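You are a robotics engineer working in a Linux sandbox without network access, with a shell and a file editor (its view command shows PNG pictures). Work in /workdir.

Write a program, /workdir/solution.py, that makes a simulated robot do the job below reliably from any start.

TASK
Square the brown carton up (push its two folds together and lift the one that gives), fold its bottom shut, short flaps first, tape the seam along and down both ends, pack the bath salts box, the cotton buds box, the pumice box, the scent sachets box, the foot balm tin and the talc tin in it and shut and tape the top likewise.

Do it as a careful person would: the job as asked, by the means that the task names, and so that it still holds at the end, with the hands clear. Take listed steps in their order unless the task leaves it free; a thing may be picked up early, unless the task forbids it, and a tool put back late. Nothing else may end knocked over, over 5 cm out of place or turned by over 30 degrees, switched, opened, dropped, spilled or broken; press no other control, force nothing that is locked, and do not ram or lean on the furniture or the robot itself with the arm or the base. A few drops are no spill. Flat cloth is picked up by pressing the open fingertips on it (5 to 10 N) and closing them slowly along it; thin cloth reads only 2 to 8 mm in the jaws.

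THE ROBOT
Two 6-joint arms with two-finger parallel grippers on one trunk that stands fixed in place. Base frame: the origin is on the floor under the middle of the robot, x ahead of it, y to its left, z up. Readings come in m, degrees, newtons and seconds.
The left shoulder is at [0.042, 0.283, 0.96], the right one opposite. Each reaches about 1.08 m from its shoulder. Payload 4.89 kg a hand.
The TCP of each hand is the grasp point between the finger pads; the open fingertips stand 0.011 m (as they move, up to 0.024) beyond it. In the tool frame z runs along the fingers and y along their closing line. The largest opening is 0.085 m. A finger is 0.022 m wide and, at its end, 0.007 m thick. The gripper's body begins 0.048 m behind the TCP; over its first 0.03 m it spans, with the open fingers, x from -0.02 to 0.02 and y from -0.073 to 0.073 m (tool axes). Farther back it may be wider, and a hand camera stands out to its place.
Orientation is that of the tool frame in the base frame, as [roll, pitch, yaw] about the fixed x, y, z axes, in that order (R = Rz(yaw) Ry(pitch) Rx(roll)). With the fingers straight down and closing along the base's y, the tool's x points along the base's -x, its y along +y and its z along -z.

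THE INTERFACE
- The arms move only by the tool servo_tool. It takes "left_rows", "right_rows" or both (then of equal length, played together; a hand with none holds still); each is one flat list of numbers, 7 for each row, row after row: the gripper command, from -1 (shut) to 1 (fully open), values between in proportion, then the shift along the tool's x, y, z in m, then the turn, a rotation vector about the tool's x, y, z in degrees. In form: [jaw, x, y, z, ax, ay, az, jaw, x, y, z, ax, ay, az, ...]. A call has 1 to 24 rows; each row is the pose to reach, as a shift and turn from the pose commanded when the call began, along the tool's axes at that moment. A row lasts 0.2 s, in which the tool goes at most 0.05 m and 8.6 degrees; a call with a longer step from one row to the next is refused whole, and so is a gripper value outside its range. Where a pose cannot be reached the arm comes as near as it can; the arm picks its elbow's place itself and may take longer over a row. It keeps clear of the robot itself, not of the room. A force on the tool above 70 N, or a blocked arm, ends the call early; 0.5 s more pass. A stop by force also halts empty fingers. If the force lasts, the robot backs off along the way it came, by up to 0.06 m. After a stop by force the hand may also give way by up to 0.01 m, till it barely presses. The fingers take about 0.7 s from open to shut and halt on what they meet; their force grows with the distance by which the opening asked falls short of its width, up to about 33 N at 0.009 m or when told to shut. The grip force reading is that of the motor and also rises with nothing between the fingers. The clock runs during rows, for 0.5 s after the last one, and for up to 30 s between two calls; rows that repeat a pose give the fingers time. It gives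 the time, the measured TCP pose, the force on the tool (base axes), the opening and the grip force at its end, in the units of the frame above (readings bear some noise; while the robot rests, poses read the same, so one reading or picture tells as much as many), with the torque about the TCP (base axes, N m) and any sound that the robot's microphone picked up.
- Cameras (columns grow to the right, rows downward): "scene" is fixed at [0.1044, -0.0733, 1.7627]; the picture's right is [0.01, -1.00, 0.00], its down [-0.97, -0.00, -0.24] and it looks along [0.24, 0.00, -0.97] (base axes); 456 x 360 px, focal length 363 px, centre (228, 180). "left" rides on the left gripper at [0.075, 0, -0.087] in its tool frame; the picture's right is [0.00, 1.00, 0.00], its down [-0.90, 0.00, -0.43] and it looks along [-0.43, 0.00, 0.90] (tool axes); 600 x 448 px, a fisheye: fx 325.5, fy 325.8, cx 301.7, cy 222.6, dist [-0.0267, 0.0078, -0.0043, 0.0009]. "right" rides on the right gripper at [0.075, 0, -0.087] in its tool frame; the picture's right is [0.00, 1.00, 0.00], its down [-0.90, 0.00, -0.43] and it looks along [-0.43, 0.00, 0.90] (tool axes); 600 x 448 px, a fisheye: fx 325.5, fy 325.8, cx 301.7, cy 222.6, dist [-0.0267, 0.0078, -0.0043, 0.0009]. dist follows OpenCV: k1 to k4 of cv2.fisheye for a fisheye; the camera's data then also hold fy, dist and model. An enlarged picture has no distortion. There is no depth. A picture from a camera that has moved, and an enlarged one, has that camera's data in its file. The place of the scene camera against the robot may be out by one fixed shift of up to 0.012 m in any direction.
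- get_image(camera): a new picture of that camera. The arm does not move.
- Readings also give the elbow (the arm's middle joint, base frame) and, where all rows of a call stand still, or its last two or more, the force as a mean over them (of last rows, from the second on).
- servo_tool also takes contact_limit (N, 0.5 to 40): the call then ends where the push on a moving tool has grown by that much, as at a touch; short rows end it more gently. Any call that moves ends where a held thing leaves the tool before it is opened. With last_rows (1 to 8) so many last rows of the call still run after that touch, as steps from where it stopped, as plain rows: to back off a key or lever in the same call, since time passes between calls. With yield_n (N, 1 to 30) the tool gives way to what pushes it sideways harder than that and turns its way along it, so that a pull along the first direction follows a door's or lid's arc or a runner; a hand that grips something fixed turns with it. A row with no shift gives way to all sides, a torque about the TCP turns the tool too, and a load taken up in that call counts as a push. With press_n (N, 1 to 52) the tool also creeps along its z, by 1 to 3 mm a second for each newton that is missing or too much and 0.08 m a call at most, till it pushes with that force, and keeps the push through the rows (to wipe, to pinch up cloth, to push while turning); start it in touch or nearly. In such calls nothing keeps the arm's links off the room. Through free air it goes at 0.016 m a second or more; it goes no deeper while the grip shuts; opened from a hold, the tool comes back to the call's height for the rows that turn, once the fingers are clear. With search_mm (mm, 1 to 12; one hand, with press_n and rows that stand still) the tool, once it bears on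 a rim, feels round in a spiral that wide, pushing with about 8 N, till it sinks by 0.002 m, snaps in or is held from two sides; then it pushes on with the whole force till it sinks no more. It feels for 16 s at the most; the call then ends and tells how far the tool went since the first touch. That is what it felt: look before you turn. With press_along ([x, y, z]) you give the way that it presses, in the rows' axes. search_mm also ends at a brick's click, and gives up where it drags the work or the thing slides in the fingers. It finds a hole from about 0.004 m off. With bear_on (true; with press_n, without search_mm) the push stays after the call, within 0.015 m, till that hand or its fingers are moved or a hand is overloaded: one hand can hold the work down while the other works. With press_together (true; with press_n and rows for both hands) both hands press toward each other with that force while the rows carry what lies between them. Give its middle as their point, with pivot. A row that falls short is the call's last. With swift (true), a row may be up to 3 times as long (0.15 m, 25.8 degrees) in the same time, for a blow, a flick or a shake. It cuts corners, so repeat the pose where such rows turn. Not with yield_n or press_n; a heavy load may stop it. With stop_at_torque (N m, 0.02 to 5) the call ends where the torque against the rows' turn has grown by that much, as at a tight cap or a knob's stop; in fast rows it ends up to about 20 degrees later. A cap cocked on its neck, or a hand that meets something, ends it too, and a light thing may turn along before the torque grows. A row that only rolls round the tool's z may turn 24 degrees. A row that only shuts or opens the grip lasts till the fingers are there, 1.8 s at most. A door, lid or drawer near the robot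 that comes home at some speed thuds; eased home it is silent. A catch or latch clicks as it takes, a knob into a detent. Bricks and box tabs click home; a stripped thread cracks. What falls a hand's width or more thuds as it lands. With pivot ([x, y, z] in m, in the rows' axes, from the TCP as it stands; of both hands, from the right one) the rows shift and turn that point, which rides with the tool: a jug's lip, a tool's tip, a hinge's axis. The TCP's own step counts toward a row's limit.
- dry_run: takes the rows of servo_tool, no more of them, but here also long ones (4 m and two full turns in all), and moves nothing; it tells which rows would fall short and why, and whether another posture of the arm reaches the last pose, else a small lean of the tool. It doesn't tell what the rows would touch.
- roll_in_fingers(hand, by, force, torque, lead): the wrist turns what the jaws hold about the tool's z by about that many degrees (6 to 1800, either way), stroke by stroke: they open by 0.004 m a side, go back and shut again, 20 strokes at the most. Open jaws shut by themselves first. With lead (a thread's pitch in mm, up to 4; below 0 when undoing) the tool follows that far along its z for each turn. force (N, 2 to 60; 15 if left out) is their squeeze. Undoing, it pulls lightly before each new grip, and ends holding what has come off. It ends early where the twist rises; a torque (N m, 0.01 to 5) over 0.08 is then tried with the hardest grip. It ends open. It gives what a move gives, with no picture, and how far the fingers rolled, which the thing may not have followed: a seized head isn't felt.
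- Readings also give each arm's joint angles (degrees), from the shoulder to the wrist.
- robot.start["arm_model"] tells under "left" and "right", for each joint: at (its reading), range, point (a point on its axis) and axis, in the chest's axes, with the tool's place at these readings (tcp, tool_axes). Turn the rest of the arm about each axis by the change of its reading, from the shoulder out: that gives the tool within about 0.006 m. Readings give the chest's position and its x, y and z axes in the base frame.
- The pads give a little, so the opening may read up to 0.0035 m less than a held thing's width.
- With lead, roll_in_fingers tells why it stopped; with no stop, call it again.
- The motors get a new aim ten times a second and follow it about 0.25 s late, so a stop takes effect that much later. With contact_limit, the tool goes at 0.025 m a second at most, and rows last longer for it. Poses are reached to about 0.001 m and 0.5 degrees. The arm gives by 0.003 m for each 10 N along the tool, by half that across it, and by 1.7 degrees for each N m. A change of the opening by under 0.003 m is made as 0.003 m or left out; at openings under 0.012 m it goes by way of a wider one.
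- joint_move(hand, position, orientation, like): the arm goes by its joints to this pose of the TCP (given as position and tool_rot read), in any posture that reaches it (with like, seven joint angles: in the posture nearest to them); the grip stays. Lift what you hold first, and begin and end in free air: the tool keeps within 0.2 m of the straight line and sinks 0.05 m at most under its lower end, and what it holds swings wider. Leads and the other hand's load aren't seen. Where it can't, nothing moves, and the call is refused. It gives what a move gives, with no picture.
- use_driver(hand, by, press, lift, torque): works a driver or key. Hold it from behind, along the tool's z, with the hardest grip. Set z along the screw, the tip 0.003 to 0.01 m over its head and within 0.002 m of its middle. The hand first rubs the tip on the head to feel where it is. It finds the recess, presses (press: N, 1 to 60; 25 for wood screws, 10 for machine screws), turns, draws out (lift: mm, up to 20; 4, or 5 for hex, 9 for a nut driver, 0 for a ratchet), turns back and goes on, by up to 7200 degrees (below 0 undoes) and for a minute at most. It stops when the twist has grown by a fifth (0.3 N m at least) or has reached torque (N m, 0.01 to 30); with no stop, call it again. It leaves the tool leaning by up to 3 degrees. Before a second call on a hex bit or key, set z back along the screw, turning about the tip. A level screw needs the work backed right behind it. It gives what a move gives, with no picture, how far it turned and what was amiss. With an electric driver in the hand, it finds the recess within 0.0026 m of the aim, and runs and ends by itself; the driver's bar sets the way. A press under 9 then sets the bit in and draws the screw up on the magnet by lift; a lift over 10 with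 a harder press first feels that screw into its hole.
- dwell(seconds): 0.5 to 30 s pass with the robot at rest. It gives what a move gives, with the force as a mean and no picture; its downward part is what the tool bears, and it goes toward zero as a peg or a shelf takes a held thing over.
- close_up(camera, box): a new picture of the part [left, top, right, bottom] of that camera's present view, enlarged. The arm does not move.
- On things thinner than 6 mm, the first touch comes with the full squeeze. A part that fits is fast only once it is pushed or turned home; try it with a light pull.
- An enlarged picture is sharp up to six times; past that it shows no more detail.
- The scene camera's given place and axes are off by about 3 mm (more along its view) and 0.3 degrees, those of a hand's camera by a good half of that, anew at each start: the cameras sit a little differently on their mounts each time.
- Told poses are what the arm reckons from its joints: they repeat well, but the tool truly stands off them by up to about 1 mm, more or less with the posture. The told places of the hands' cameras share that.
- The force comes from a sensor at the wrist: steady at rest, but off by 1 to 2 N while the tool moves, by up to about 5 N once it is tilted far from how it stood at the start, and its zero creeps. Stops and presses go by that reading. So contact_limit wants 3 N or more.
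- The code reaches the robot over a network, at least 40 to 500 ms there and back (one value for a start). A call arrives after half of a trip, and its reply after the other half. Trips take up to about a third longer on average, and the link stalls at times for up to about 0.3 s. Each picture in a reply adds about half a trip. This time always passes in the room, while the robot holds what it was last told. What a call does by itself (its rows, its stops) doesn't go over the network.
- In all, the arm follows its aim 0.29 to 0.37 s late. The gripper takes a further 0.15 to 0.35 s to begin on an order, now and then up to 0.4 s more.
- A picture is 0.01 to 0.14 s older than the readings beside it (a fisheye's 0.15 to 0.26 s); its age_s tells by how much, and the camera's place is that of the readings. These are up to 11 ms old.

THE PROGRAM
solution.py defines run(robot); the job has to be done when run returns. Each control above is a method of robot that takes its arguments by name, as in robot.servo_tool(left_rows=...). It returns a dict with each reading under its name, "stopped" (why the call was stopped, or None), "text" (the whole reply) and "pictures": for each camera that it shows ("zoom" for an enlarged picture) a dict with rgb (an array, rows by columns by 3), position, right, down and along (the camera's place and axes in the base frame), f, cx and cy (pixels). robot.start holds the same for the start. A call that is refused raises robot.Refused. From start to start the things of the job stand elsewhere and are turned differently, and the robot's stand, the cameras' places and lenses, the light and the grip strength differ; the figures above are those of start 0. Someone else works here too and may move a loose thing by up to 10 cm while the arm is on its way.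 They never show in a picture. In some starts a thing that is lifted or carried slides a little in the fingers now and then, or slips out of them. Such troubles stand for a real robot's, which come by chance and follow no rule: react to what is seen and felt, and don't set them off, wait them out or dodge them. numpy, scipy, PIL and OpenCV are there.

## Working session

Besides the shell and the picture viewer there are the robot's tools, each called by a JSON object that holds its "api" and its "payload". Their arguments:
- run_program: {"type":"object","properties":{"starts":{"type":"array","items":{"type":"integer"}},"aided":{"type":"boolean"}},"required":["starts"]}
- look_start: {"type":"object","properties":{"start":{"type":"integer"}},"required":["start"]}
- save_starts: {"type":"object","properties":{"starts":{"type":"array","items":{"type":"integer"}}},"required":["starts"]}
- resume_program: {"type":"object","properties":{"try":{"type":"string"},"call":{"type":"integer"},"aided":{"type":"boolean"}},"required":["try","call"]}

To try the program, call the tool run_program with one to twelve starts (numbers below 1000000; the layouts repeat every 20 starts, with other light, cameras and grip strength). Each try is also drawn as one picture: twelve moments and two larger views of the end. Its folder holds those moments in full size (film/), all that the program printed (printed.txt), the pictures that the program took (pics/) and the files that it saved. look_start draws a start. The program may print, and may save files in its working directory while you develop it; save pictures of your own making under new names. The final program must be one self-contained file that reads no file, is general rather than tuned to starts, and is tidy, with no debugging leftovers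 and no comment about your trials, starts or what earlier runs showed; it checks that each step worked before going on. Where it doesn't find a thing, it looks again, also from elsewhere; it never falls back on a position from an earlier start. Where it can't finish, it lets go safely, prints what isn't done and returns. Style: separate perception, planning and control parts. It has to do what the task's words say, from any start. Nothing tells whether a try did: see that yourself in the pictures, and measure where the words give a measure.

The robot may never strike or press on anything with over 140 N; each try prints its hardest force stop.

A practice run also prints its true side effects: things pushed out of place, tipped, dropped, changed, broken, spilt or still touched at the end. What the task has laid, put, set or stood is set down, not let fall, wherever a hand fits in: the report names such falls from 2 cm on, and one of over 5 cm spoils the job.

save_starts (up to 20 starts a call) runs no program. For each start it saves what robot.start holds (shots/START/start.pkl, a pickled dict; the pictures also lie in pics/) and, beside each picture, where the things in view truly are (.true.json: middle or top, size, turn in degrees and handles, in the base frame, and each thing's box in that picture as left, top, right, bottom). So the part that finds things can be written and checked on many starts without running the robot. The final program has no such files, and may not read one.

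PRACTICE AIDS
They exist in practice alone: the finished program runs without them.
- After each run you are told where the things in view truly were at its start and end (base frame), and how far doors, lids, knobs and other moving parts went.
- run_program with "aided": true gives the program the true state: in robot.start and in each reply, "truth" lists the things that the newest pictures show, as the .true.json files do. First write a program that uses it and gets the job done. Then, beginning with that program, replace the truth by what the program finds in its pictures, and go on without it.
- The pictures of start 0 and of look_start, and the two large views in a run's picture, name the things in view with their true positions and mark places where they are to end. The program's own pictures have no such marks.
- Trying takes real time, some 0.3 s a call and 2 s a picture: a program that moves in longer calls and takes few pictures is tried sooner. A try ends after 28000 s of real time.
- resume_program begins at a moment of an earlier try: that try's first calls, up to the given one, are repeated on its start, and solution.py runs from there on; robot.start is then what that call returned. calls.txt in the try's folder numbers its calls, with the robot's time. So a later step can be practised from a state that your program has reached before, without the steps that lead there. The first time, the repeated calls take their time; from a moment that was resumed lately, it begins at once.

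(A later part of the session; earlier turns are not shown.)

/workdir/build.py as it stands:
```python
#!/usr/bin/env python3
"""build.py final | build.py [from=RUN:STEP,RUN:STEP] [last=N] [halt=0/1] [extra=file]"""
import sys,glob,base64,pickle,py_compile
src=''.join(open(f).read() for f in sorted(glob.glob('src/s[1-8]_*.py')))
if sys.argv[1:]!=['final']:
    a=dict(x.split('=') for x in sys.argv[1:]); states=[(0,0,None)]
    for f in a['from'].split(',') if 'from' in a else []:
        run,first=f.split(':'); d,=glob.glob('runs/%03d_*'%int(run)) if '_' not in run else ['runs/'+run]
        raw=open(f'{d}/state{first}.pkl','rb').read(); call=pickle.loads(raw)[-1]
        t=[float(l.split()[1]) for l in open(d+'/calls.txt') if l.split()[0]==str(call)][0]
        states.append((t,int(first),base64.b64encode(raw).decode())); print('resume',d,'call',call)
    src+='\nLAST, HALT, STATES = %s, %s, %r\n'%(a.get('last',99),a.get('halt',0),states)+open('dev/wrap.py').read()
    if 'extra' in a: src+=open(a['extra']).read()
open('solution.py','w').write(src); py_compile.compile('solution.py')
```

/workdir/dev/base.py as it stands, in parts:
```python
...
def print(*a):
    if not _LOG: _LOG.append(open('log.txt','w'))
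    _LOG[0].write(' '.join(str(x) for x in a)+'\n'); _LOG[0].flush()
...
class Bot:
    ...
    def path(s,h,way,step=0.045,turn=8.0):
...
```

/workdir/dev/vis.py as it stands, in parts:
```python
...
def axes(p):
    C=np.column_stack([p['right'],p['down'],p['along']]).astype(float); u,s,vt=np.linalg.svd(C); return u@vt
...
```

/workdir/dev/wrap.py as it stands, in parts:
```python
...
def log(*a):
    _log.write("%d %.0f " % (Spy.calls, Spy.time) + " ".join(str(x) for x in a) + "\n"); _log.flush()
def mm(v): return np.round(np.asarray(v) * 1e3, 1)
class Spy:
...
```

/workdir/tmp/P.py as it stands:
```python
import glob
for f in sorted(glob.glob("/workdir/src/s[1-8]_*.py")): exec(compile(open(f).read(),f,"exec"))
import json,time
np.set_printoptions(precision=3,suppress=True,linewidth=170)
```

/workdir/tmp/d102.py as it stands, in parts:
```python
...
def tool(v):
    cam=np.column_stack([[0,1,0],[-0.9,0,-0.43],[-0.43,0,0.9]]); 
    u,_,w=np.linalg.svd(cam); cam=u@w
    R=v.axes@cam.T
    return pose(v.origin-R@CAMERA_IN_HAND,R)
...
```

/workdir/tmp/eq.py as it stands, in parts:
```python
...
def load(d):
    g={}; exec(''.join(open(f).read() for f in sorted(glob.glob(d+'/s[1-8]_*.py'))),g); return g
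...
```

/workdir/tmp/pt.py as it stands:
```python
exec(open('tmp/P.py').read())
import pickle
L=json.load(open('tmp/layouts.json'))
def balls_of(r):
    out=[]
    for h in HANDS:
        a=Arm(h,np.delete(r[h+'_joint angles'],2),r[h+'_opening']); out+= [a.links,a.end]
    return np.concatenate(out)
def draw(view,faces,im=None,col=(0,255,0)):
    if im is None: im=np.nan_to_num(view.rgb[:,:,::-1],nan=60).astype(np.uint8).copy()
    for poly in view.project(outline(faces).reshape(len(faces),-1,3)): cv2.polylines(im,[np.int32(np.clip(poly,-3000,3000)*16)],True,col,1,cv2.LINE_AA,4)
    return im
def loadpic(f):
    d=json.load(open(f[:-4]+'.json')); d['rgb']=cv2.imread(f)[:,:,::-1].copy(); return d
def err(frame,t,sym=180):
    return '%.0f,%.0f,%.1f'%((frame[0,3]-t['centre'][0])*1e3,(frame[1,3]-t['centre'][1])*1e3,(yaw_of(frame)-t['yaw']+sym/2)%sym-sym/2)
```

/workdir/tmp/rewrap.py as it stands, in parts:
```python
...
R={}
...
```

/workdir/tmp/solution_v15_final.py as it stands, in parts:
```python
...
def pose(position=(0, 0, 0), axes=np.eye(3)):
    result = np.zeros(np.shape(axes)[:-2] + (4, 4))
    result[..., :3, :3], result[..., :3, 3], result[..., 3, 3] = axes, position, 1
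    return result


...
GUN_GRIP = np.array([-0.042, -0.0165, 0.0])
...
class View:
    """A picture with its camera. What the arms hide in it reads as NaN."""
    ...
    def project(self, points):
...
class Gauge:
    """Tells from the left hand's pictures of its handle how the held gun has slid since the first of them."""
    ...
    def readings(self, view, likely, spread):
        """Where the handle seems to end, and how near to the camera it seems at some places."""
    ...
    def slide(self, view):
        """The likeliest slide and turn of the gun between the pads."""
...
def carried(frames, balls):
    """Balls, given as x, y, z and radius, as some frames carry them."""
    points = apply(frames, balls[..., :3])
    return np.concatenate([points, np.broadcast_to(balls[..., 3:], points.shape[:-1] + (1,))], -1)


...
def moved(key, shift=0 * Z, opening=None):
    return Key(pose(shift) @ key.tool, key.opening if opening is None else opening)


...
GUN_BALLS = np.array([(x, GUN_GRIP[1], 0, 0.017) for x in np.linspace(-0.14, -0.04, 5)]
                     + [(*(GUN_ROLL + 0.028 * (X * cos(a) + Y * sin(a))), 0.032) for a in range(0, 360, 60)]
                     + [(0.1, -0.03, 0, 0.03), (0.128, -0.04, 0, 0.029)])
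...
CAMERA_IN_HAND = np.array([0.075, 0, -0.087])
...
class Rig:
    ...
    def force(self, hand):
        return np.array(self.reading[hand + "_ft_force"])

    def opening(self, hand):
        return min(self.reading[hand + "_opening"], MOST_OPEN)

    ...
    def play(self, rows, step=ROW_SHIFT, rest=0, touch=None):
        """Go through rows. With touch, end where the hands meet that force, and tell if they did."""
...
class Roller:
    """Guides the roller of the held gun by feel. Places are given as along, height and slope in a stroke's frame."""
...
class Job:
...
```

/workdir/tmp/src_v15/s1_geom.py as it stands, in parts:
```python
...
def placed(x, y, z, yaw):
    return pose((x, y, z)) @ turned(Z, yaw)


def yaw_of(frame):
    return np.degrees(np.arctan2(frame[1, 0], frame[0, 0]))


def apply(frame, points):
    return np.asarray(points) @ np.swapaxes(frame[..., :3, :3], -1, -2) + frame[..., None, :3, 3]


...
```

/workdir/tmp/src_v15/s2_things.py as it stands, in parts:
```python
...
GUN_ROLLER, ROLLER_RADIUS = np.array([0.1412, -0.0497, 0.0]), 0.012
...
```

```bash
cd /workdir && cat > dev/probe.py <<'E'

def run(robot):
    global _job
    _job = job = Job(Spy(robot)); rig = job.rig
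    log("start", robot.start["time_s"], robot.start.get("stopped"), "F", rig.force("left"), "T", robot.start["left_wrist_torque"], "o", rig.opening("left"), "right F", rig.force("right"))
    for cam in ("scene", "left", "right"): rig.robot.get_image(camera=cam)
    T = Spy.truth; W = {w: np.array(T["brown carton " + w]["centre"]) for w in ("left wall", "right wall", "back wall") if "brown carton " + w in T}
    log(W)
    a, b = W["left wall"], W["right wall"]
    if a[1] < b[1]: a, b = b, a
    fr = placed(*((a + b) / 2)[:2], 0, np.degrees(np.arctan2(*(a - b)[1::-1])))
    fr[2, 3] = 0.9195
    inv = np.linalg.inv(fr); g = T["red tape gun"]
    log("carton", mm(fr[:2, 3]), yaw_of(fr), "gun c", mm(apply(inv, [g["centre"]])[0]), "h", mm(apply(inv, [g["handles"][0]])[0]), "F", rig.force("left") @ fr[:3, :3])
    grip = pickle.load(open('/workdir/runs/062_start102/state5.pkl', 'rb'))[4][0]
    G = rig.tool("left") @ grip
    log("nominal roller", mm(apply(inv @ G, [GUN_ROLLER])[0]), "true c,h in nominal gun", mm(apply(np.linalg.inv(G), [g["centre"], g["handles"][0]])).tolist(), "right tcp", mm(apply(inv, [rig.tool("right")[:3, 3]])[0]))
    v = View(robot.start["pictures"]["scene"]) if "scene" in robot.start.get("pictures", {}) else View(rig.robot.get_image(camera="scene")["pictures"]["scene"])
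    p = v.project(apply(G, [GUN_ROLLER]))[0]
    rig.robot.close_up(camera="scene", box=[float(p[0] - 38), float(p[1] - 30), float(p[0] + 38), float(p[1] + 30)])
E
./build.py extra=dev/probe.py; grep -n "def placed" -A3 src/s1_geom.py; grep -n "^GUN_\|^HANDLE\|^ROLLER\|^HALF\|^CARD\|^BOARD" src/s2_things.py
```

```text
48:def placed(x, y, z, yaw):
49-    return pose((x, y, z)) @ turned(Z, yaw)
50-
51-
12:BOARD_HALF = np.array([0.17, 0.43])
15:HALF_LENGTH, HALF_WIDTH, HALF_HEIGHT = 0.11, 0.075, 0.051
22:GUN_LEVEL = 0.029       # of that frame over the board
23:GUN_GRIP = np.array([-0.042, -0.0165, 0.0])
24:GUN_ROLL = np.array([0.036, 0.011, 0.0])
25:GUN_HUB = GUN_ROLL + 0.026 * Z                 # the red top of the roll
26:GUN_RIM = np.array([0.036, 0.0645, -0.025])     # the roll's lower edge, on the side away from the roller
27:GUN_ROLLER, ROLLER_RADIUS = np.array([0.1412, -0.0497, 0.0]), 0.012
28:HANDLE, HANDLE_HALF = np.array([-0.0895, GUN_GRIP[1], 0.0]), np.array([0.063, 0.0105, 0.017])
29:HANDLE_WIDTH = 0.022    # as the jaws read it
119:BOARD_FACES = prism(0 * Z, BOARD_HALF, 0.0)
121:HANDLE_FACES = prism(HANDLE - HANDLE_HALF[2] * Z, HANDLE_HALF, 2 * HANDLE_HALF[2])
122:GUN_RED_FACES = np.concatenate([HANDLE_FACES, prism(GUN_HUB, (0.037, 0.037), 0.0, 14)])
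123:GUN_BLOCKS = [prism(np.array([x, y, -GUN_LEVEL]), half, 2 * GUN_LEVEL) for x, y, *half in
126:GUN_RESTS = [pose(height * Z) @ turned(Y, pitch) @ turned(X, roll) for height, pitch, roll in
```

{"api": "resume_program", "payload": {"try": "061_start102", "call": 137, "aided": true}}

```text
start 102: the program crashed; ended at 359 s after 3 calls; force stops 0; side effects: gift carton back bottom is still touched; tape gun is still touched; picture: runs/064_start102/film.png
truly, at the start (base frame, m): bath salts box middle [0.484, -0.267, 0.766], turned -39.0 degrees; brown carton inside top [0.679, 0.183, 0.826], turned -135.0 degrees; cotton buds box middle [0.564, -0.158, 0.764], turned -135.0 degrees; pumice box middle [0.414, -0.166, 0.762], turned -135.0 degrees; scent sachets box middle [0.49, -0.09, 0.763], turned -135.0 degrees; foot balm tin middle [0.328, -0.047, 0.763], turned 80.0 degrees; talc tin middle [0.381, 0.025, 0.767], turned 13.0 degrees; carton leaflet middle [0.769, -0.246, 0.873], turned -142.0 degrees; brown carton right top flap middle [0.64, -0.039, 0.752], turned to -0.0 degrees (shut 90.0, open 0.0); brown carton left bottom flap middle [0.675, 0.237, 0.756], turned to 0.0 degrees (shut 90.0, open 0.0); brown carton back top flap middle [0.667, -0.017, 0.759], turned to 0.0 degrees (shut 90.0, open 0.0); brown carton front bottom flap middle [0.648, 0.215, 0.75], turned to 0.0 degrees (shut 90.0, open 0.0); brown carton right wall middle [0.58, 0.021, 0.752], turned to 2.0 degrees (shut 90.0, open 0.0); brown carton back wall middle [0.605, 0.046, 0.759], turned to 178.0 degrees (shut 90.0, open 0.0); brown carton left wall middle [0.736, 0.177, 0.756], turned to 2.0 degrees (shut 90.0, open 0.0); brown carton back bottom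 flap middle [0.542, 0.109, 0.759], turned to 0.0 degrees (shut 90.0, open 0.0)
truly, at the end (base frame, m): brown carton middle [0.551, 0.156, 0.874], turned -123.0 degrees; bath salts box middle [0.484, -0.267, 0.766], turned -39.0 degrees; brown carton inside top [0.615, 0.114, 0.919], turned -123.0 degrees; cotton buds box middle [0.564, -0.158, 0.764], turned -135.0 degrees; pumice box middle [0.414, -0.166, 0.762], turned -135.0 degrees; scent sachets box middle [0.49, -0.09, 0.763], turned -135.0 degrees; foot balm tin middle [0.328, -0.047, 0.763], turned 80.0 degrees; talc tin middle [0.381, 0.025, 0.767], turned 13.0 degrees; brown carton back bottom flap middle [0.644, 0.088, 0.925], turned to 90.3 degrees (shut 90.0, open 0.0); brown carton right bottom flap middle [0.575, 0.049, 0.921], turned to 90.0 degrees (shut 90.0, open 0.0); red tape gun middle [0.626, 0.131, 1.037], turned 55.0 degrees; brown carton back wall middle [0.676, 0.067, 0.874], turned to 92.5 degrees (shut 90.0, open 0.0); brown carton front bottom flap middle [0.583, 0.135, 0.925], turned to 90.3 degrees (shut 90.0, open 0.0); brown carton right wall middle [0.553, 0.018, 0.874], turned to 87.5 degrees (shut 90.0, open 0.0); brown carton back top flap middle [0.675, 0.068, 0.786], turned to 1.7 degrees (shut 90.0, open 0.0); brown carton right top flap middle [0.552, 0.018, 0.789], turned to -0.0 degrees (shut 90.0, open 0.0)
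truly, parts that move: brown carton right top flap turns from 90 (shut) to 0 (open) degrees: -0 at the start, -0 to -0 on the way, -0 at the end; brown carton left bottom flap turns from 90 (shut) to 0 (open) degrees: 0 at the start, 0 to 90 on the way, 90 at the end; brown carton back top flap turns from 90 (shut) to 0 (open) degrees: 0 at the start, 0 to 2.4 on the way, 1.7 at the end; brown carton front bottom flap turns from 90 (shut) to 0 (open) degrees: 0 at the start, 0 to 90.3 on the way, 90.3 at the end; brown carton right wall turns from 90 (shut) to 0 (open) degrees: 2 at the start, 2 to 87.8 on the way, 87.5 at the end; brown carton back wall turns from 90 (shut) to 0 (open) degrees: 178 at the start, 92.2 to 178 on the way, 92.5 at the end; brown carton left wall turns from 90 (shut) to 0 (open) degrees: 2 at the start, 2 to 2 on the way, 2 at the end; brown carton back bottom flap turns from 90 (shut) to 0 (open) degrees: 0 at the start, 0 to 90.3 on the way, 90.3 at the end
Traceback (most recent call last):
  File "solution.py", line 2487, in run
    a, b = W["left wall"], W["right wall"]
           ~^^^^^^^^^^^^^
KeyError: 'left wall'
```

{"api": "resume_program", "payload": {"try": "061_start102", "call": 205, "aided": true}}

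```text
start 102: the program ran to its end; ended at 524 s after 5 calls; force stops 0; side effects: gift carton back bottom is still touched; gift carton front bottom is still touched; tape gun is still touched; picture: runs/065_start102/film.png
truly, at the start (base frame, m): bath salts box middle [0.484, -0.267, 0.766], turned -39.0 degrees; brown carton inside top [0.679, 0.183, 0.826], turned -135.0 degrees; cotton buds box middle [0.564, -0.158, 0.764], turned -135.0 degrees; pumice box middle [0.414, -0.166, 0.762], turned -135.0 degrees; scent sachets box middle [0.49, -0.09, 0.763], turned -135.0 degrees; foot balm tin middle [0.328, -0.047, 0.763], turned 80.0 degrees; talc tin middle [0.381, 0.025, 0.767], turned 13.0 degrees; carton leaflet middle [0.769, -0.246, 0.873], turned -142.0 degrees; brown carton right top flap middle [0.64, -0.039, 0.752], turned to -0.0 degrees (shut 90.0, open 0.0); brown carton left bottom flap middle [0.675, 0.237, 0.756], turned to 0.0 degrees (shut 90.0, open 0.0); brown carton back top flap middle [0.667, -0.017, 0.759], turned to 0.0 degrees (shut 90.0, open 0.0); brown carton front bottom flap middle [0.648, 0.215, 0.75], turned to 0.0 degrees (shut 90.0, open 0.0); brown carton right wall middle [0.58, 0.021, 0.752], turned to 2.0 degrees (shut 90.0, open 0.0); brown carton back wall middle [0.605, 0.046, 0.759], turned to 178.0 degrees (shut 90.0, open 0.0); brown carton left wall middle [0.736, 0.177, 0.756], turned to 2.0 degrees (shut 90.0, open 0.0); brown carton back bottom flap middle [0.542, 0.109, 0.759], turned to 0.0 degrees (shut 90.0, open 0.0)
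truly, at the end (base frame, m): brown carton middle [0.551, 0.153, 0.874], turned -122.0 degrees; bath salts box middle [0.484, -0.267, 0.766], turned -39.0 degrees; brown carton inside top [0.616, 0.113, 0.919], turned -122.0 degrees; cotton buds box middle [0.564, -0.158, 0.764], turned -135.0 degrees; pumice box middle [0.414, -0.166, 0.762], turned -135.0 degrees; scent sachets box middle [0.49, -0.09, 0.763], turned -135.0 degrees; foot balm tin middle [0.328, -0.047, 0.763], turned 80.0 degrees; brown carton front bottom flap middle [0.583, 0.133, 0.925], turned to 90.3 degrees (shut 90.0, open 0.0); brown carton left wall middle [0.673, 0.205, 0.874], turned to 87.5 degrees (shut 90.0, open 0.0); red tape gun middle [0.505, -0.066, 1.039], turned 50.0 degrees; brown carton back bottom flap middle [0.646, 0.087, 0.925], turned to 90.3 degrees (shut 90.0, open 0.0); brown carton back wall middle [0.678, 0.067, 0.874], turned to 92.5 degrees (shut 90.0, open 0.0); brown carton right bottom flap middle [0.577, 0.047, 0.921], turned to 90.0 degrees (shut 90.0, open 0.0); brown carton front top flap middle [0.55, 0.153, 0.786], turned to -1.2 degrees (shut 90.0, open 0.0); brown carton back top flap middle [0.677, 0.068, 0.786], turned to 2.0 degrees (shut 90.0, open 0.0); brown carton right wall middle [0.556, 0.015, 0.874], turned to 87.5 degrees (shut 90.0, open 0.0)
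truly, parts that move: brown carton right top flap turns from 90 (shut) to 0 (open) degrees: -0 at the start, -0 to -0 on the way, -0 at the end; brown carton left bottom flap turns from 90 (shut) to 0 (open) degrees: 0 at the start, 0 to 0 on the way, 0 at the end; brown carton back top flap turns from 90 (shut) to 0 (open) degrees: 0 at the start, 0 to 2.2 on the way, 2 at the end; brown carton front bottom flap turns from 90 (shut) to 0 (open) degrees: 0 at the start, 0 to 90.3 on the way, 90.3 at the end; brown carton right wall turns from 90 (shut) to 0 (open) degrees: 2 at the start, 2 to 87.6 on the way, 87.5 at the end; brown carton back wall turns from 90 (shut) to 0 (open) degrees: 178 at the start, 92.4 to 178 on the way, 92.5 at the end; brown carton left wall turns from 90 (shut) to 0 (open) degrees: 2 at the start, 2 to 87.5 on the way, 87.5 at the end; brown carton back bottom flap turns from 90 (shut) to 0 (open) degrees: 0 at the start, 0 to 90.3 on the way, 90.3 at the end
```

```bash
cd /workdir && cat runs/064_start102/log.txt runs/065_start102/log.txt | cut -c1-300; ls runs/064_start102/pics runs/065_start102/pics | grep png | tr '\n' ' '; python3 - <<'E'
import cv2,glob,numpy as np
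fs=sorted(glob.glob('/workdir/runs/065_start102/pics/*.png'))
a=[f for f in fs if 'zoom' in f][-1:]+[f for f in fs if 'right' in f][-1:]+sorted(glob.glob('/workdir/runs/064_start102/pics/*right.png'))[-1:]+sorted(glob.glob('/workdir/runs/064_start102/film/*.png'))[-1:]
print(a)
t=[cv2.resize(cv2.imread(f),(600,448)) for f in a]
cv2.imwrite('/workdir/tmp/m2.png',np.vstack([np.hstack(t[:2]),np.hstack(t[2:])]))
E
```

```text
0 0 start 357.6 None F [2.4 0.3 7.7] T [1.12, -0.42, 0.19] o 0.024 right F [-2.3 -0.7 24. ]
3 0 {'right wall': array([0.6, 0. , 0.9]), 'back wall': array([0.7, 0.1, 0.9])}
0 0 start 522.3 None F [-4.4 -9.  -3.2] T [-1.48, 0.83, 0.08] o 0.0264 right F [ 1.9  6.6 22.8]
3 0 {'left wall': array([0.7, 0.2, 0.9]), 'right wall': array([0.6, 0. , 0.9]), 'back wall': array([0.7, 0.1, 0.9])}
3 0 carton [614.5 110. ] 58.37567574028464 gun c [-207.3    1.   119.5] h [-211.1    3.3  214.5] F [-10.   -1.   -3.2]
3 0 nominal roller [-96.7  -0.4  24.3] true c,h in nominal gun [[8.7, 11.4, -0.1], [-79.4, -24.5, 1.9]] right tcp [68.9  3.  22.1]
5 0   MSG 6.00 times; it has an f, cx and cy of its own
175_scene.png 176_left.png 177_right.png 251_scene.png 252_left.png 253_right.png 254_scene.png 255_zoom.png ['/workdir/runs/065_start102/pics/255_zoom.png', '/workdir/runs/065_start102/pics/253_right.png', '/workdir/runs/064_start102/pics/177_right.png', '/workdir/runs/064_start102/film/11_359s.png']
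```

View /workdir/tmp/m2.png

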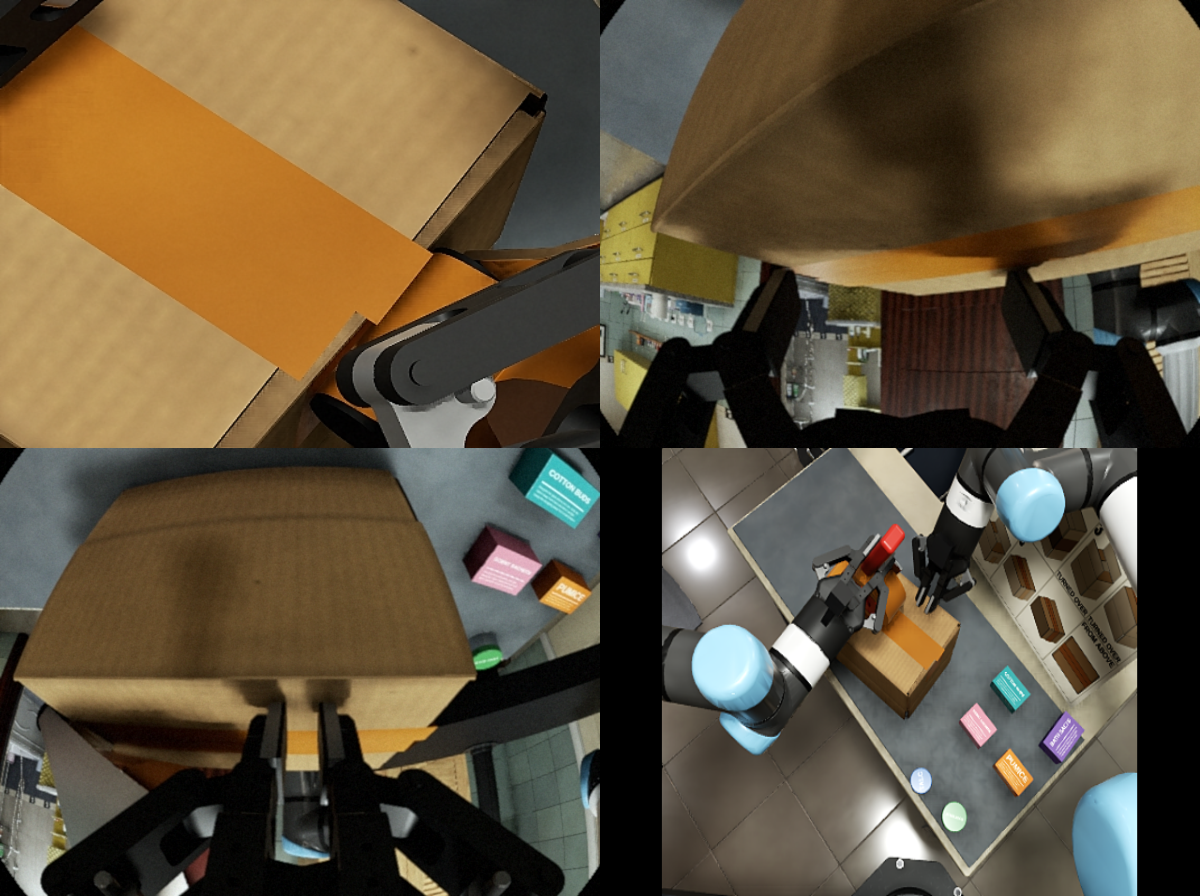

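```bash
cd /workdir && cat > dev/probe2.py <<'E'

def run(robot):
    global _job
    _job = job = Job(Spy(robot)); rig = job.rig
    rig.aim["left"] = moved(rig.aim["left"], opening=0.0)
    grip = pickle.load(open('/workdir/runs/062_start102/state5.pkl', 'rb'))[4][0]
    rig.loads["left"] = carried(grip, GUN_BALLS)
    fr = placed(0.6145, 0.110, 0.9195, 58.4); inv = np.linalg.inv(fr)
    def say(t):
        rig.robot.get_image(camera="scene"); g = Spy.truth["red tape gun"]; G = rig.tool("left") @ grip
        log(t, "roller", mm(apply(inv @ G, [GUN_ROLLER])[0]), "F", rig.force("left") @ fr[:3, :3], "o %.1f" % (rig.opening("left") * 1e3), mm(apply(np.linalg.inv(G), [g["centre"], g["handles"][0]])).tolist())
    say("start")
    for d in ((-4, 0), (-4, 0), (-4, 0), (0, 8), (0, 8), (0, 8), (0, 8), (8, 0), (8, 0), (8, 0), (8, 0), (8, 0)):
        rig.play([{"left": moved(rig.aim["left"], fr[:3, :3] @ np.array([d[0], 0, d[1]]) * 1e-3)}], step=0.004, rest=3)
        say(str(d))
E
./build.py extra=dev/probe2.py
```

```text
(no output)
```

{"api": "resume_program", "payload": {"try": "061_start102", "call": 204, "aided": true}}

```text
start 102: the program ran to its end; ended at 544 s after 25 calls; force stops 0; side effects: gift carton back bottom is still touched; gift carton front bottom is still touched; tape gun is still touched; picture: runs/066_start102/film.png
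truly, at the start (base frame, m): bath salts box middle [0.484, -0.267, 0.766], turned -39.0 degrees; brown carton inside top [0.679, 0.183, 0.826], turned -135.0 degrees; cotton buds box middle [0.564, -0.158, 0.764], turned -135.0 degrees; pumice box middle [0.414, -0.166, 0.762], turned -135.0 degrees; scent sachets box middle [0.49, -0.09, 0.763], turned -135.0 degrees; foot balm tin middle [0.328, -0.047, 0.763], turned 80.0 degrees; talc tin middle [0.381, 0.025, 0.767], turned 13.0 degrees; carton leaflet middle [0.769, -0.246, 0.873], turned -142.0 degrees; brown carton right top flap middle [0.64, -0.039, 0.752], turned to -0.0 degrees (shut 90.0, open 0.0); brown carton left bottom flap middle [0.675, 0.237, 0.756], turned to 0.0 degrees (shut 90.0, open 0.0); brown carton back top flap middle [0.667, -0.017, 0.759], turned to 0.0 degrees (shut 90.0, open 0.0); brown carton front bottom flap middle [0.648, 0.215, 0.75], turned to 0.0 degrees (shut 90.0, open 0.0); brown carton right wall middle [0.58, 0.021, 0.752], turned to 2.0 degrees (shut 90.0, open 0.0); brown carton back wall middle [0.605, 0.046, 0.759], turned to 178.0 degrees (shut 90.0, open 0.0); brown carton left wall middle [0.736, 0.177, 0.756], turned to 2.0 degrees (shut 90.0, open 0.0); brown carton back bottom flap middle [0.542, 0.109, 0.759], turned to 0.0 degrees (shut 90.0, open 0.0)
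truly, at the end (base frame, m): brown carton middle [0.551, 0.152, 0.874], turned -122.0 degrees; bath salts box middle [0.484, -0.267, 0.766], turned -39.0 degrees; brown carton inside top [0.616, 0.112, 0.919], turned -122.0 degrees; cotton buds box middle [0.564, -0.158, 0.764], turned -135.0 degrees; pumice box middle [0.414, -0.166, 0.762], turned -135.0 degrees; scent sachets box middle [0.49, -0.09, 0.763], turned -135.0 degrees; foot balm tin middle [0.328, -0.047, 0.763], turned 80.0 degrees; talc tin middle [0.381, 0.025, 0.767], turned 13.0 degrees; brown carton left bottom flap middle [0.652, 0.173, 0.921], turned to 90.0 degrees (shut 90.0, open 0.0); brown carton front bottom flap middle [0.583, 0.132, 0.925], turned to 90.3 degrees (shut 90.0, open 0.0); red tape gun middle [0.504, -0.069, 1.024], turned 57.0 degrees; brown carton left wall middle [0.673, 0.204, 0.874], turned to 87.4 degrees (shut 90.0, open 0.0); brown carton back bottom flap middle [0.645, 0.086, 0.925], turned to 90.3 degrees (shut 90.0, open 0.0); brown carton back wall middle [0.678, 0.066, 0.874], turned to 92.6 degrees (shut 90.0, open 0.0); brown carton right bottom flap middle [0.577, 0.045, 0.921], turned to 90.0 degrees (shut 90.0, open 0.0); brown carton front top flap middle [0.55, 0.153, 0.786], turned to -1.3 degrees (shut 90.0, open 0.0)
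truly, parts that move: brown carton right top flap turns from 90 (shut) to 0 (open) degrees: -0 at the start, -0 to -0 on the way, -0 at the end; brown carton left bottom flap turns from 90 (shut) to 0 (open) degrees: 0 at the start, 0 to 90 on the way, 90 at the end; brown carton back top flap turns from 90 (shut) to 0 (open) degrees: 0 at the start, 0 to 2.5 on the way, 2.1 at the end; brown carton front bottom flap turns from 90 (shut) to 0 (open) degrees: 0 at the start, 0 to 90.3 on the way, 90.3 at the end; brown carton right wall turns from 90 (shut) to 0 (open) degrees: 2 at the start, 2 to 87.6 on the way, 87.4 at the end; brown carton back wall turns from 90 (shut) to 0 (open) degrees: 178 at the start, 92.4 to 178 on the way, 92.6 at the end; brown carton left wall turns from 90 (shut) to 0 (open) degrees: 2 at the start, 2 to 87.4 on the way, 87.4 at the end; brown carton back bottom flap turns from 90 (shut) to 0 (open) degrees: 0 at the start, 0 to 90.3 on the way, 90.3 at the end
```

```bash
cd /workdir && grep "roller\|MSG" runs/066_start102/log.txt | cut -c1-200
```

```text
1 0 start roller [-116.6    0.     0.9] F [-11.2  -0.5  -2.9] o 24.4 [[5.2, 6.3, -0.9], [-85.0, -21.3, 0.8]]
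3 519 (-4, 0) roller [-117.2    0.5    2.8] F [-4.8 -1.  -4.7] o 24.4 [[5.8, 6.2, -0.5], [-85.4, -21.4, 1.2]]
5 521 (-4, 0) roller [-118.4    0.7    3.4] F [-3.7 -0.7 -4.2] o 24.0 [[6.1, 5.2, -0.7], [-85.6, -20.9, 0.9]]
7 523 (-4, 0) roller [-122.6    0.5    4.2] F [-3.7 -1.2 -4.3] o 23.2 [[6.2, 4.4, -0.5], [-86.2, -19.6, 0.8]]
9 526 (0, 8) roller [-122.9    1.3   12.2] F [-3.6 -1.4 -4.1] o 23.2 [[6.4, 4.1, -1.0], [-85.9, -19.8, 0.5]]
11 528 (0, 8) roller [-121.5    1.1   22.6] F [-4.2 -1.  -1.9] o 22.1 [[6.5, 1.1, -0.3], [-87.0, -16.2, 0.6]]
13 530 (0, 8) roller [-121.5    1.1   29.1] F [-1.2 -0.9 -3.6] o 22.1 [[7.0, 1.6, -0.2], [-86.8, -16.8, 1.1]]
15 532 (0, 8) roller [-122.     1.4   37.4] F [-1.4 -1.6 -4.2] o 22.1 [[6.7, 0.8, -0.5], [-86.3, -16.9, 0.8]]
17 535 (8, 0) roller [-114.1    0.8   37.5] F [-1.5 -1.2 -3.5] o 22.1 [[6.4, 1.4, -0.2], [-86.6, -16.4, 1.1]]
19 537 (8, 0) roller [-106.8    0.9   38.3] F [-1.9 -2.  -4.2] o 22.1 [[6.9, 1.9, -0.5], [-86.8, -16.5, 0.8]]
21 539 (8, 0) roller [-98.4   1.2  37.9] F [-1.8 -1.5 -4.2] o 22.1 [[7.3, 0.9, -1.0], [-86.3, -16.2, -0.1]]
23 541 (8, 0) roller [-90.6   1.4  38.9] F [-1.6 -1.6 -4. ] o 22.1 [[6.6, 1.7, -0.6], [-86.1, -16.4, -0.1]]
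25 544 (8, 0) roller [-82.5   1.3  38.7] F [-1.9 -1.3 -4.4] o 22.1 [[6.7, 1.3, -1.0], [-86.3, -16.4, 0.3]]
```

```bash
cd /workdir
cat > tmp/gdata.py <<'E'
exec(open('tmp/pt.py').read())
import os
from multiprocessing import Pool
def tool(v):
    cam=np.column_stack([[0,1,0],[-0.9,0,-0.43],[-0.43,0,0.9]]); u,_,w=np.linalg.svd(cam); R=v.axes@(u@w).T
    return pose(v.origin-R@CAMERA_IN_HAND,R)
def one(d):
    out=[]
    try: lines=[l.split() for l in open(d+'/log.txt') if ' gauge ' in l and 'true' in l]
    except OSError: return out
    if not lines: return out
    ss=sorted(glob.glob(d+'/state*.pkl'))
    if not ss: return out
    grip=pickle.load(open(ss[-1],'rb'))[4][0]; g=None
    for l in lines:
        f='%s/v%04d.pkl'%(d,int(l[0]))
        if not os.path.exists(f): continue
        p=pickle.load(open(f,'rb')); v=View(p['picture']); t=[t for t in p['truth'] or [] if t['name']=='red tape gun']
        if not t: continue
        G=tool(v)@grip; c,h=apply(np.linalg.inv(G),[t[0]['centre'],t[0]['handles'][0]])
        if 'gun_as_held' not in p['who'] and 'take_gun' in p['who']:
            g=Gauge(v,G); c0,h0=c,h; f0=f; continue
        if g is None: continue
        ch=g.readings(v,g.first[0],0.007)-g.first
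        s=g.slide(v); a,b=apply(s,[GUN_GRIP,GUN_ROLLER])-[GUN_GRIP,GUN_ROLLER]
        out.append(dict(run=d[5:],call=int(l[0]),who=p['who'],f0=f0,f=f,G=G,dc=c-c0,dh=h-h0,ch=ch,du=a[0],dw=b[2],first=g.first))
    return out
ds=[d for d in sorted(glob.glob('runs/0[456]*')) if int(d[5:8])>=45]
with Pool(2) as p: D=sum(p.map(one,ds),[])
pickle.dump(D,open('tmp/gdata.pkl','wb')); print(len(D), len({d['run'] for d in D}))
E
time python3 tmp/gdata.py && python3 - <<'E'
import pickle,numpy as np
np.set_printoptions(precision=1,suppress=True,linewidth=200)
D=pickle.load(open('/workdir/tmp/gdata.pkl','rb'))
for d in D:
    d['tdu']=(d['dc'][0]+d['dh'][0])/2; d['trise']=(d['dc'][2]+d['dh'][2])/2; d['tslope']=(d['dc'][2]-d['dh'][2])/0.0895
q=[d for d in D if abs(d['tdu'])<0.0015 and abs(d['tslope'])<0.03]
print(len(q),'quiet: end change mean/sd',np.mean([d['ch'][0] for d in q])*1e3,np.std([d['ch'][0] for d in q])*1e3,np.percentile([d['ch'][0]*1e3 for d in q],[1,5,50,95,99]),'rise sd',np.std([d['trise'] for d in q])*1e3,'width sd',np.std([d['ch'][1:] for d in q],0)*1e3)
for d in D:
    if abs(d['tdu'])>0.002 or abs(d['trise'])>0.0025 or abs(d['ch'][0])>0.003: print(d['run'],d['call'],'true du %.1f rise %.1f slope %.2f | gauge du %.1f dw %.1f'%(d['tdu']*1e3,d['trise']*1e3,d['tslope'],d['du']*1e3,d['dw']*1e3),d['ch']*1e3)
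E
```

```text
171 39
85 quiet: end change mean/sd -1.3622528885581426 1.5198155296880362 [-3.6 -3.2 -1.8  1.6  3.3] rise sd 0.7057919802606796 width sd [2.7 2.8 4.6 2.8]
045_start0 49 true du 9.2 rise 0.7 slope -0.62 | gauge du -1.2 dw -8.2 [-5.6  1.4  1.3  1.4  3.6]
045_start0 76 true du 6.4 rise -1.2 slope -0.71 | gauge du -0.0 dw -3.3 [-1.1  1.8  1.8  2.   4.7]
045_start1 52 true du 7.0 rise 2.0 slope -0.45 | gauge du -0.7 dw -26.3 [ 0.4 26.  27.3 17.8  9.4]
045_start1 79 true du 34.7 rise -21.4 slope -0.60 | gauge du 46.0 dw 0.0 [ -6.   13.6   8.    8.2 -16.6]
045_start11 50 true du 18.5 rise -9.8 slope -0.62 | gauge du -1.4 dw -47.4 [-8.5 22.9 21.9 15.  26. ]
045_start11 76 true du 3.7 rise -0.3 slope -0.68 | gauge du 1.0 dw -3.0 [ 7.5 31.3  4.6  4.6 12. ]
045_start4 52 true du 22.3 rise -17.2 slope -0.70 | gauge du -2.9 dw -0.7 [ -2.2  20.6  16.4   6.6 -13.1]
045_start4 108 true du 45.0 rise -27.2 slope -0.61 | gauge du 50.0 dw 0.0 [-4.9  1.1 11.  -1.1  4.1]
045_start6 49 true du 9.7 rise -1.5 slope -0.43 | gauge du -2.6 dw 3.5 [ 0.7 29.7 15.2 -9.3 -5.3]
045_start6 75 true du 0.1 rise 1.6 slope -0.46 | gauge du 1.0 dw -12.3 [ -6.6 -35.5  13.3  -1.4   9.3]
045_start8 51 true du -2.2 rise 1.9 slope -0.80 | gauge du 0.1 dw -2.4 [-0.   3.8  3.4  3.4  3.5]
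045_start8 78 true du 12.2 rise -1.7 slope -0.67 | gauge du 2.8 dw -11.6 [ 9.8 29.5  4.   6.7 25.5]
046_start1 53 true du 80.9 rise -49.6 slope -0.36 | gauge du 66.0 dw 0.0 [  2.3 -37.2   1.1   1.1   1.2]
046_start1 106 true du 36.1 rise -31.3 slope -0.73 | gauge du 34.0 dw 0.0 [-3.1 17.3  3.9  4.5  9.7]
046_start1 134 true du -7.2 rise -15.2 slope -0.97 | gauge du 49.0 dw 0.0 [-1.  -8.7 -2.7 11.9 -4. ]
046_start4 53 true du 110.2 rise -45.9 slope -0.80 | gauge du 32.0 dw 0.0 [ 0.9 12.1 14.5 22.1 15.7]
046_start6 59 true du 41.8 rise -0.5 slope -0.46 | gauge du 38.0 dw 0.0 [-5.3 16.   5.7 10.2 -1.8]
046_start8 52 true du 32.3 rise -32.2 slope -0.70 | gauge du -3.0 dw 0.3 [ -4.5  21.4 -15.8   2.4 -10.6]
048_start10 387 true du 2.4 rise -2.3 slope -0.13 | gauge du -0.0 dw -15.2 [-3.1  1.2  7.6  8.8  8.2]
048_start10 418 true du 2.2 rise -2.0 slope -0.10 | gauge du -0.2 dw -13.7 [-3.   2.5  7.   8.4  6.9]
048_start10 427 true du 2.2 rise -1.8 slope -0.09 | gauge du -0.3 dw -13.3 [-3.1  3.   6.6  8.2  6.5]
048_start14 92 true du 0.1 rise -0.8 slope -0.01 | gauge du -0.6 dw -1.8 [-3.2 -3.3 -3.9 -0.9 -1. ]
048_start14 126 true du 0.4 rise -0.6 slope 0.02 | gauge du -1.2 dw -0.7 [-3.6 -2.4 -3.7 -4.2 -4.9]
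048_start14 360 true du 0.3 rise 0.0 slope -0.01 | gauge du -0.8 dw -1.6 [-3.1 -1.9 -2.8 -2.2 -1.4]
048_start14 392 true du 0.1 rise -0.2 slope 0.01 | gauge du -1.2 dw -0.6 [-3.3 -2.6 -2.7 -4.2 -5. ]
048_start14 401 true du -0.4 rise -0.8 slope 0.01 | gauge du -1.3 dw -0.1 [-3.1 -1.8 -2.  -2.5 -7. ]
048_start27 134 true du -2.3 rise -1.1 slope -0.01 | gauge du -1.1 dw -4.1 [-4.4  1.6  0.5  0.8  1.3]
048_start27 166 true du -0.8 rise -1.4 slope -0.02 | gauge du -0.8 dw -3.3 [-3.2  2.   1.   1.2  1.7]
048_start27 175 true du -0.4 rise -1.7 slope -0.01 | gauge du -1.0 dw -3.1 [-3.9  1.1 -0.1  0.6  1. ]
048_start27 413 true du -1.9 rise -1.1 slope -0.00 | gauge du -1.1 dw -2.4 [-4.1  0.8 -0.4 -0.3  0. ]
048_start27 447 true du -1.9 rise -1.6 slope -0.00 | gauge du 1.0 dw 3.0 [ 4.2  0.5 -0.6 -0.4 -0.1]
048_start41 414 true du -0.6 rise -1.2 slope 0.03 | gauge du -1.0 dw -1.6 [-3.4 -2.  -2.9 -2.2 -2.7]
059_start82 99 true du 3.2 rise -0.6 slope 0.01 | gauge du 1.6 dw 5.8 [ 6.8  0.7  0.3  0.6 -0.7]
059_start82 132 true du 3.5 rise -0.6 slope 0.02 | gauge du 1.5 dw 5.7 [ 6.2  0.2  0.2  0.2 -1.3]
059_start82 142 true du 3.2 rise -1.3 slope 0.02 | gauge du 1.4 dw 8.3 [ 6.7 -0.2  0.2 -0.4 -3.3]
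059_start82 374 true du -2.8 rise -2.7 slope -0.00 | gauge du -0.7 dw -0.9 [-2.3  0.4 -0.8 -0.1 -1.2]
059_start82 407 true du -3.7 rise -2.7 slope 0.00 | gauge du -0.8 dw -1.0 [-2.3 -1.  -1.4 -0.6 -3.7]
059_start82 416 true du -3.2 rise -2.7 slope 0.03 | gauge du -1.0 dw -0.6 [-2.5 -1.  -2.  -1.6 -5.4]
059_start86 96 true du -2.8 rise -0.7 slope -0.01 | gauge du -0.5 dw -1.9 [-2.   1.6  0.5  3.   0.7]
059_start86 369 true du -3.1 rise -0.7 slope -0.03 | gauge du -0.3 dw -3.9 [-1.8  1.9  3.2  4.2  2.1]
059_start90 134 true du -2.2 rise -1.4 slope 0.00 | gauge du -0.6 dw -1.8 [-2.5 -0.6 -1.7  8.4 -3.2]
059_start90 385 true du -2.0 rise -1.3 slope -0.00 | gauge du -0.6 dw -0.7 [-2.  -0.7 -0.8  7.  -5.3]
059_start91 351 true du 2.2 rise 0.5 slope -0.02 | gauge du -0.2 dw -2.0 [-2.1 -2.6  1.2  1.8  1.6]
059_start91 384 true du 2.1 rise 0.2 slope -0.01 | gauge du -0.7 dw -0.9 [-2.1 -0.1 -0.5 -2.1 -0.9]
060_start10 396 true du 2.4 rise 0.9 slope -0.05 | gauge du 0.6 dw -2.6 [1.5 2.9 6.  6.7 3.2]
060_start75 118 true du -1.4 rise -1.4 slope 0.00 | gauge du 0.5 dw 1.9 [ 3.2  2.3  1.5  1.1 -1.9]
060_start75 466 true du -1.8 rise -1.4 slope 0.02 | gauge du 0.8 dw 1.9 [ 3.5  1.2  0.7  0.2 -0.3]
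062_start102 99 true du 6.3 rise -2.1 slope -0.44 | gauge du -0.6 dw -37.1 [-4.7 16.4 24.1 14.7 19.5]
062_start102 100 true du 6.1 rise -2.2 slope -0.44 | gauge du -0.7 dw -36.8 [-4.7 18.3 22.8 14.4 19.4]
062_start102 140 true du -0.1 rise -0.1 slope 0.03 | gauge du 1.0 dw 2.3 [ 3.9 -0.1 -1.3  2.7 -1.3]
062_start96 97 true du 2.3 rise 0.3 slope -0.13 | gauge du 0.6 dw -13.6 [-1.2 -0.4  8.2  9.6  9. ]
062_start96 143 true du 2.1 rise 0.2 slope -0.09 | gauge du 0.3 dw -11.6 [-1.   4.3  6.3  8.   8.3]
062_start98 119 true du 4.5 rise 0.2 slope -0.12 | gauge du 1.3 dw -6.4 [ 4.2  9.1  8.2 10.5  8. ]
062_start98 154 true du 5.1 rise 0.7 slope -0.09 | gauge du 1.6 dw -6.0 [4.4 7.2 6.7 9.6 9.3]
062_start98 163 true du 5.1 rise 0.7 slope -0.07 | gauge du 1.6 dw -4.9 [4.6 7.1 6.8 9.1 8.7]
real	0m4.807s
user	0m6.224s
sys	0m0.460s
```

```bash
cd /workdir; cat tmp/ed.py; cat fk.sh
```

```text
def sub(p,a,b,n=1):
    s=open(p).read(); assert s.count(a)>=1,(p,a); open(p,'w').write(s.replace(a,b) if n==0 else s.replace(a,b,n))
def cut(p,a,b,new):
    s=open(p).read(); i=s.index(a); j=s.index(b,i); open(p,'w').write(s[:i]+new+s[j:])
S1,S2,S3,S4,S5,S6,S7,S8=['/workdir/src/'+f for f in 's1_geom.py s2_things.py s3_see.py s4_arm.py s5_moves.py s6_plan.py s7_rig.py s8_job.py'.split()]
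#!/bin/bash
export OMP_NUM_THREADS=1 OPENBLAS_NUM_THREADS=1
timeout 570 python3 tmp/fake.py $1 > tmp/f1.txt 2>&1 &  timeout 570 python3 tmp/fake.py $2 > tmp/f2.txt 2>&1; wait
cat tmp/f1.txt tmp/f2.txt | grep -v "room 2[0-9]\|room 1[0-9]\|^  File\|^    [a-z~^]\| drag \[" | cut -c1-170 | head -${3:-100}
```

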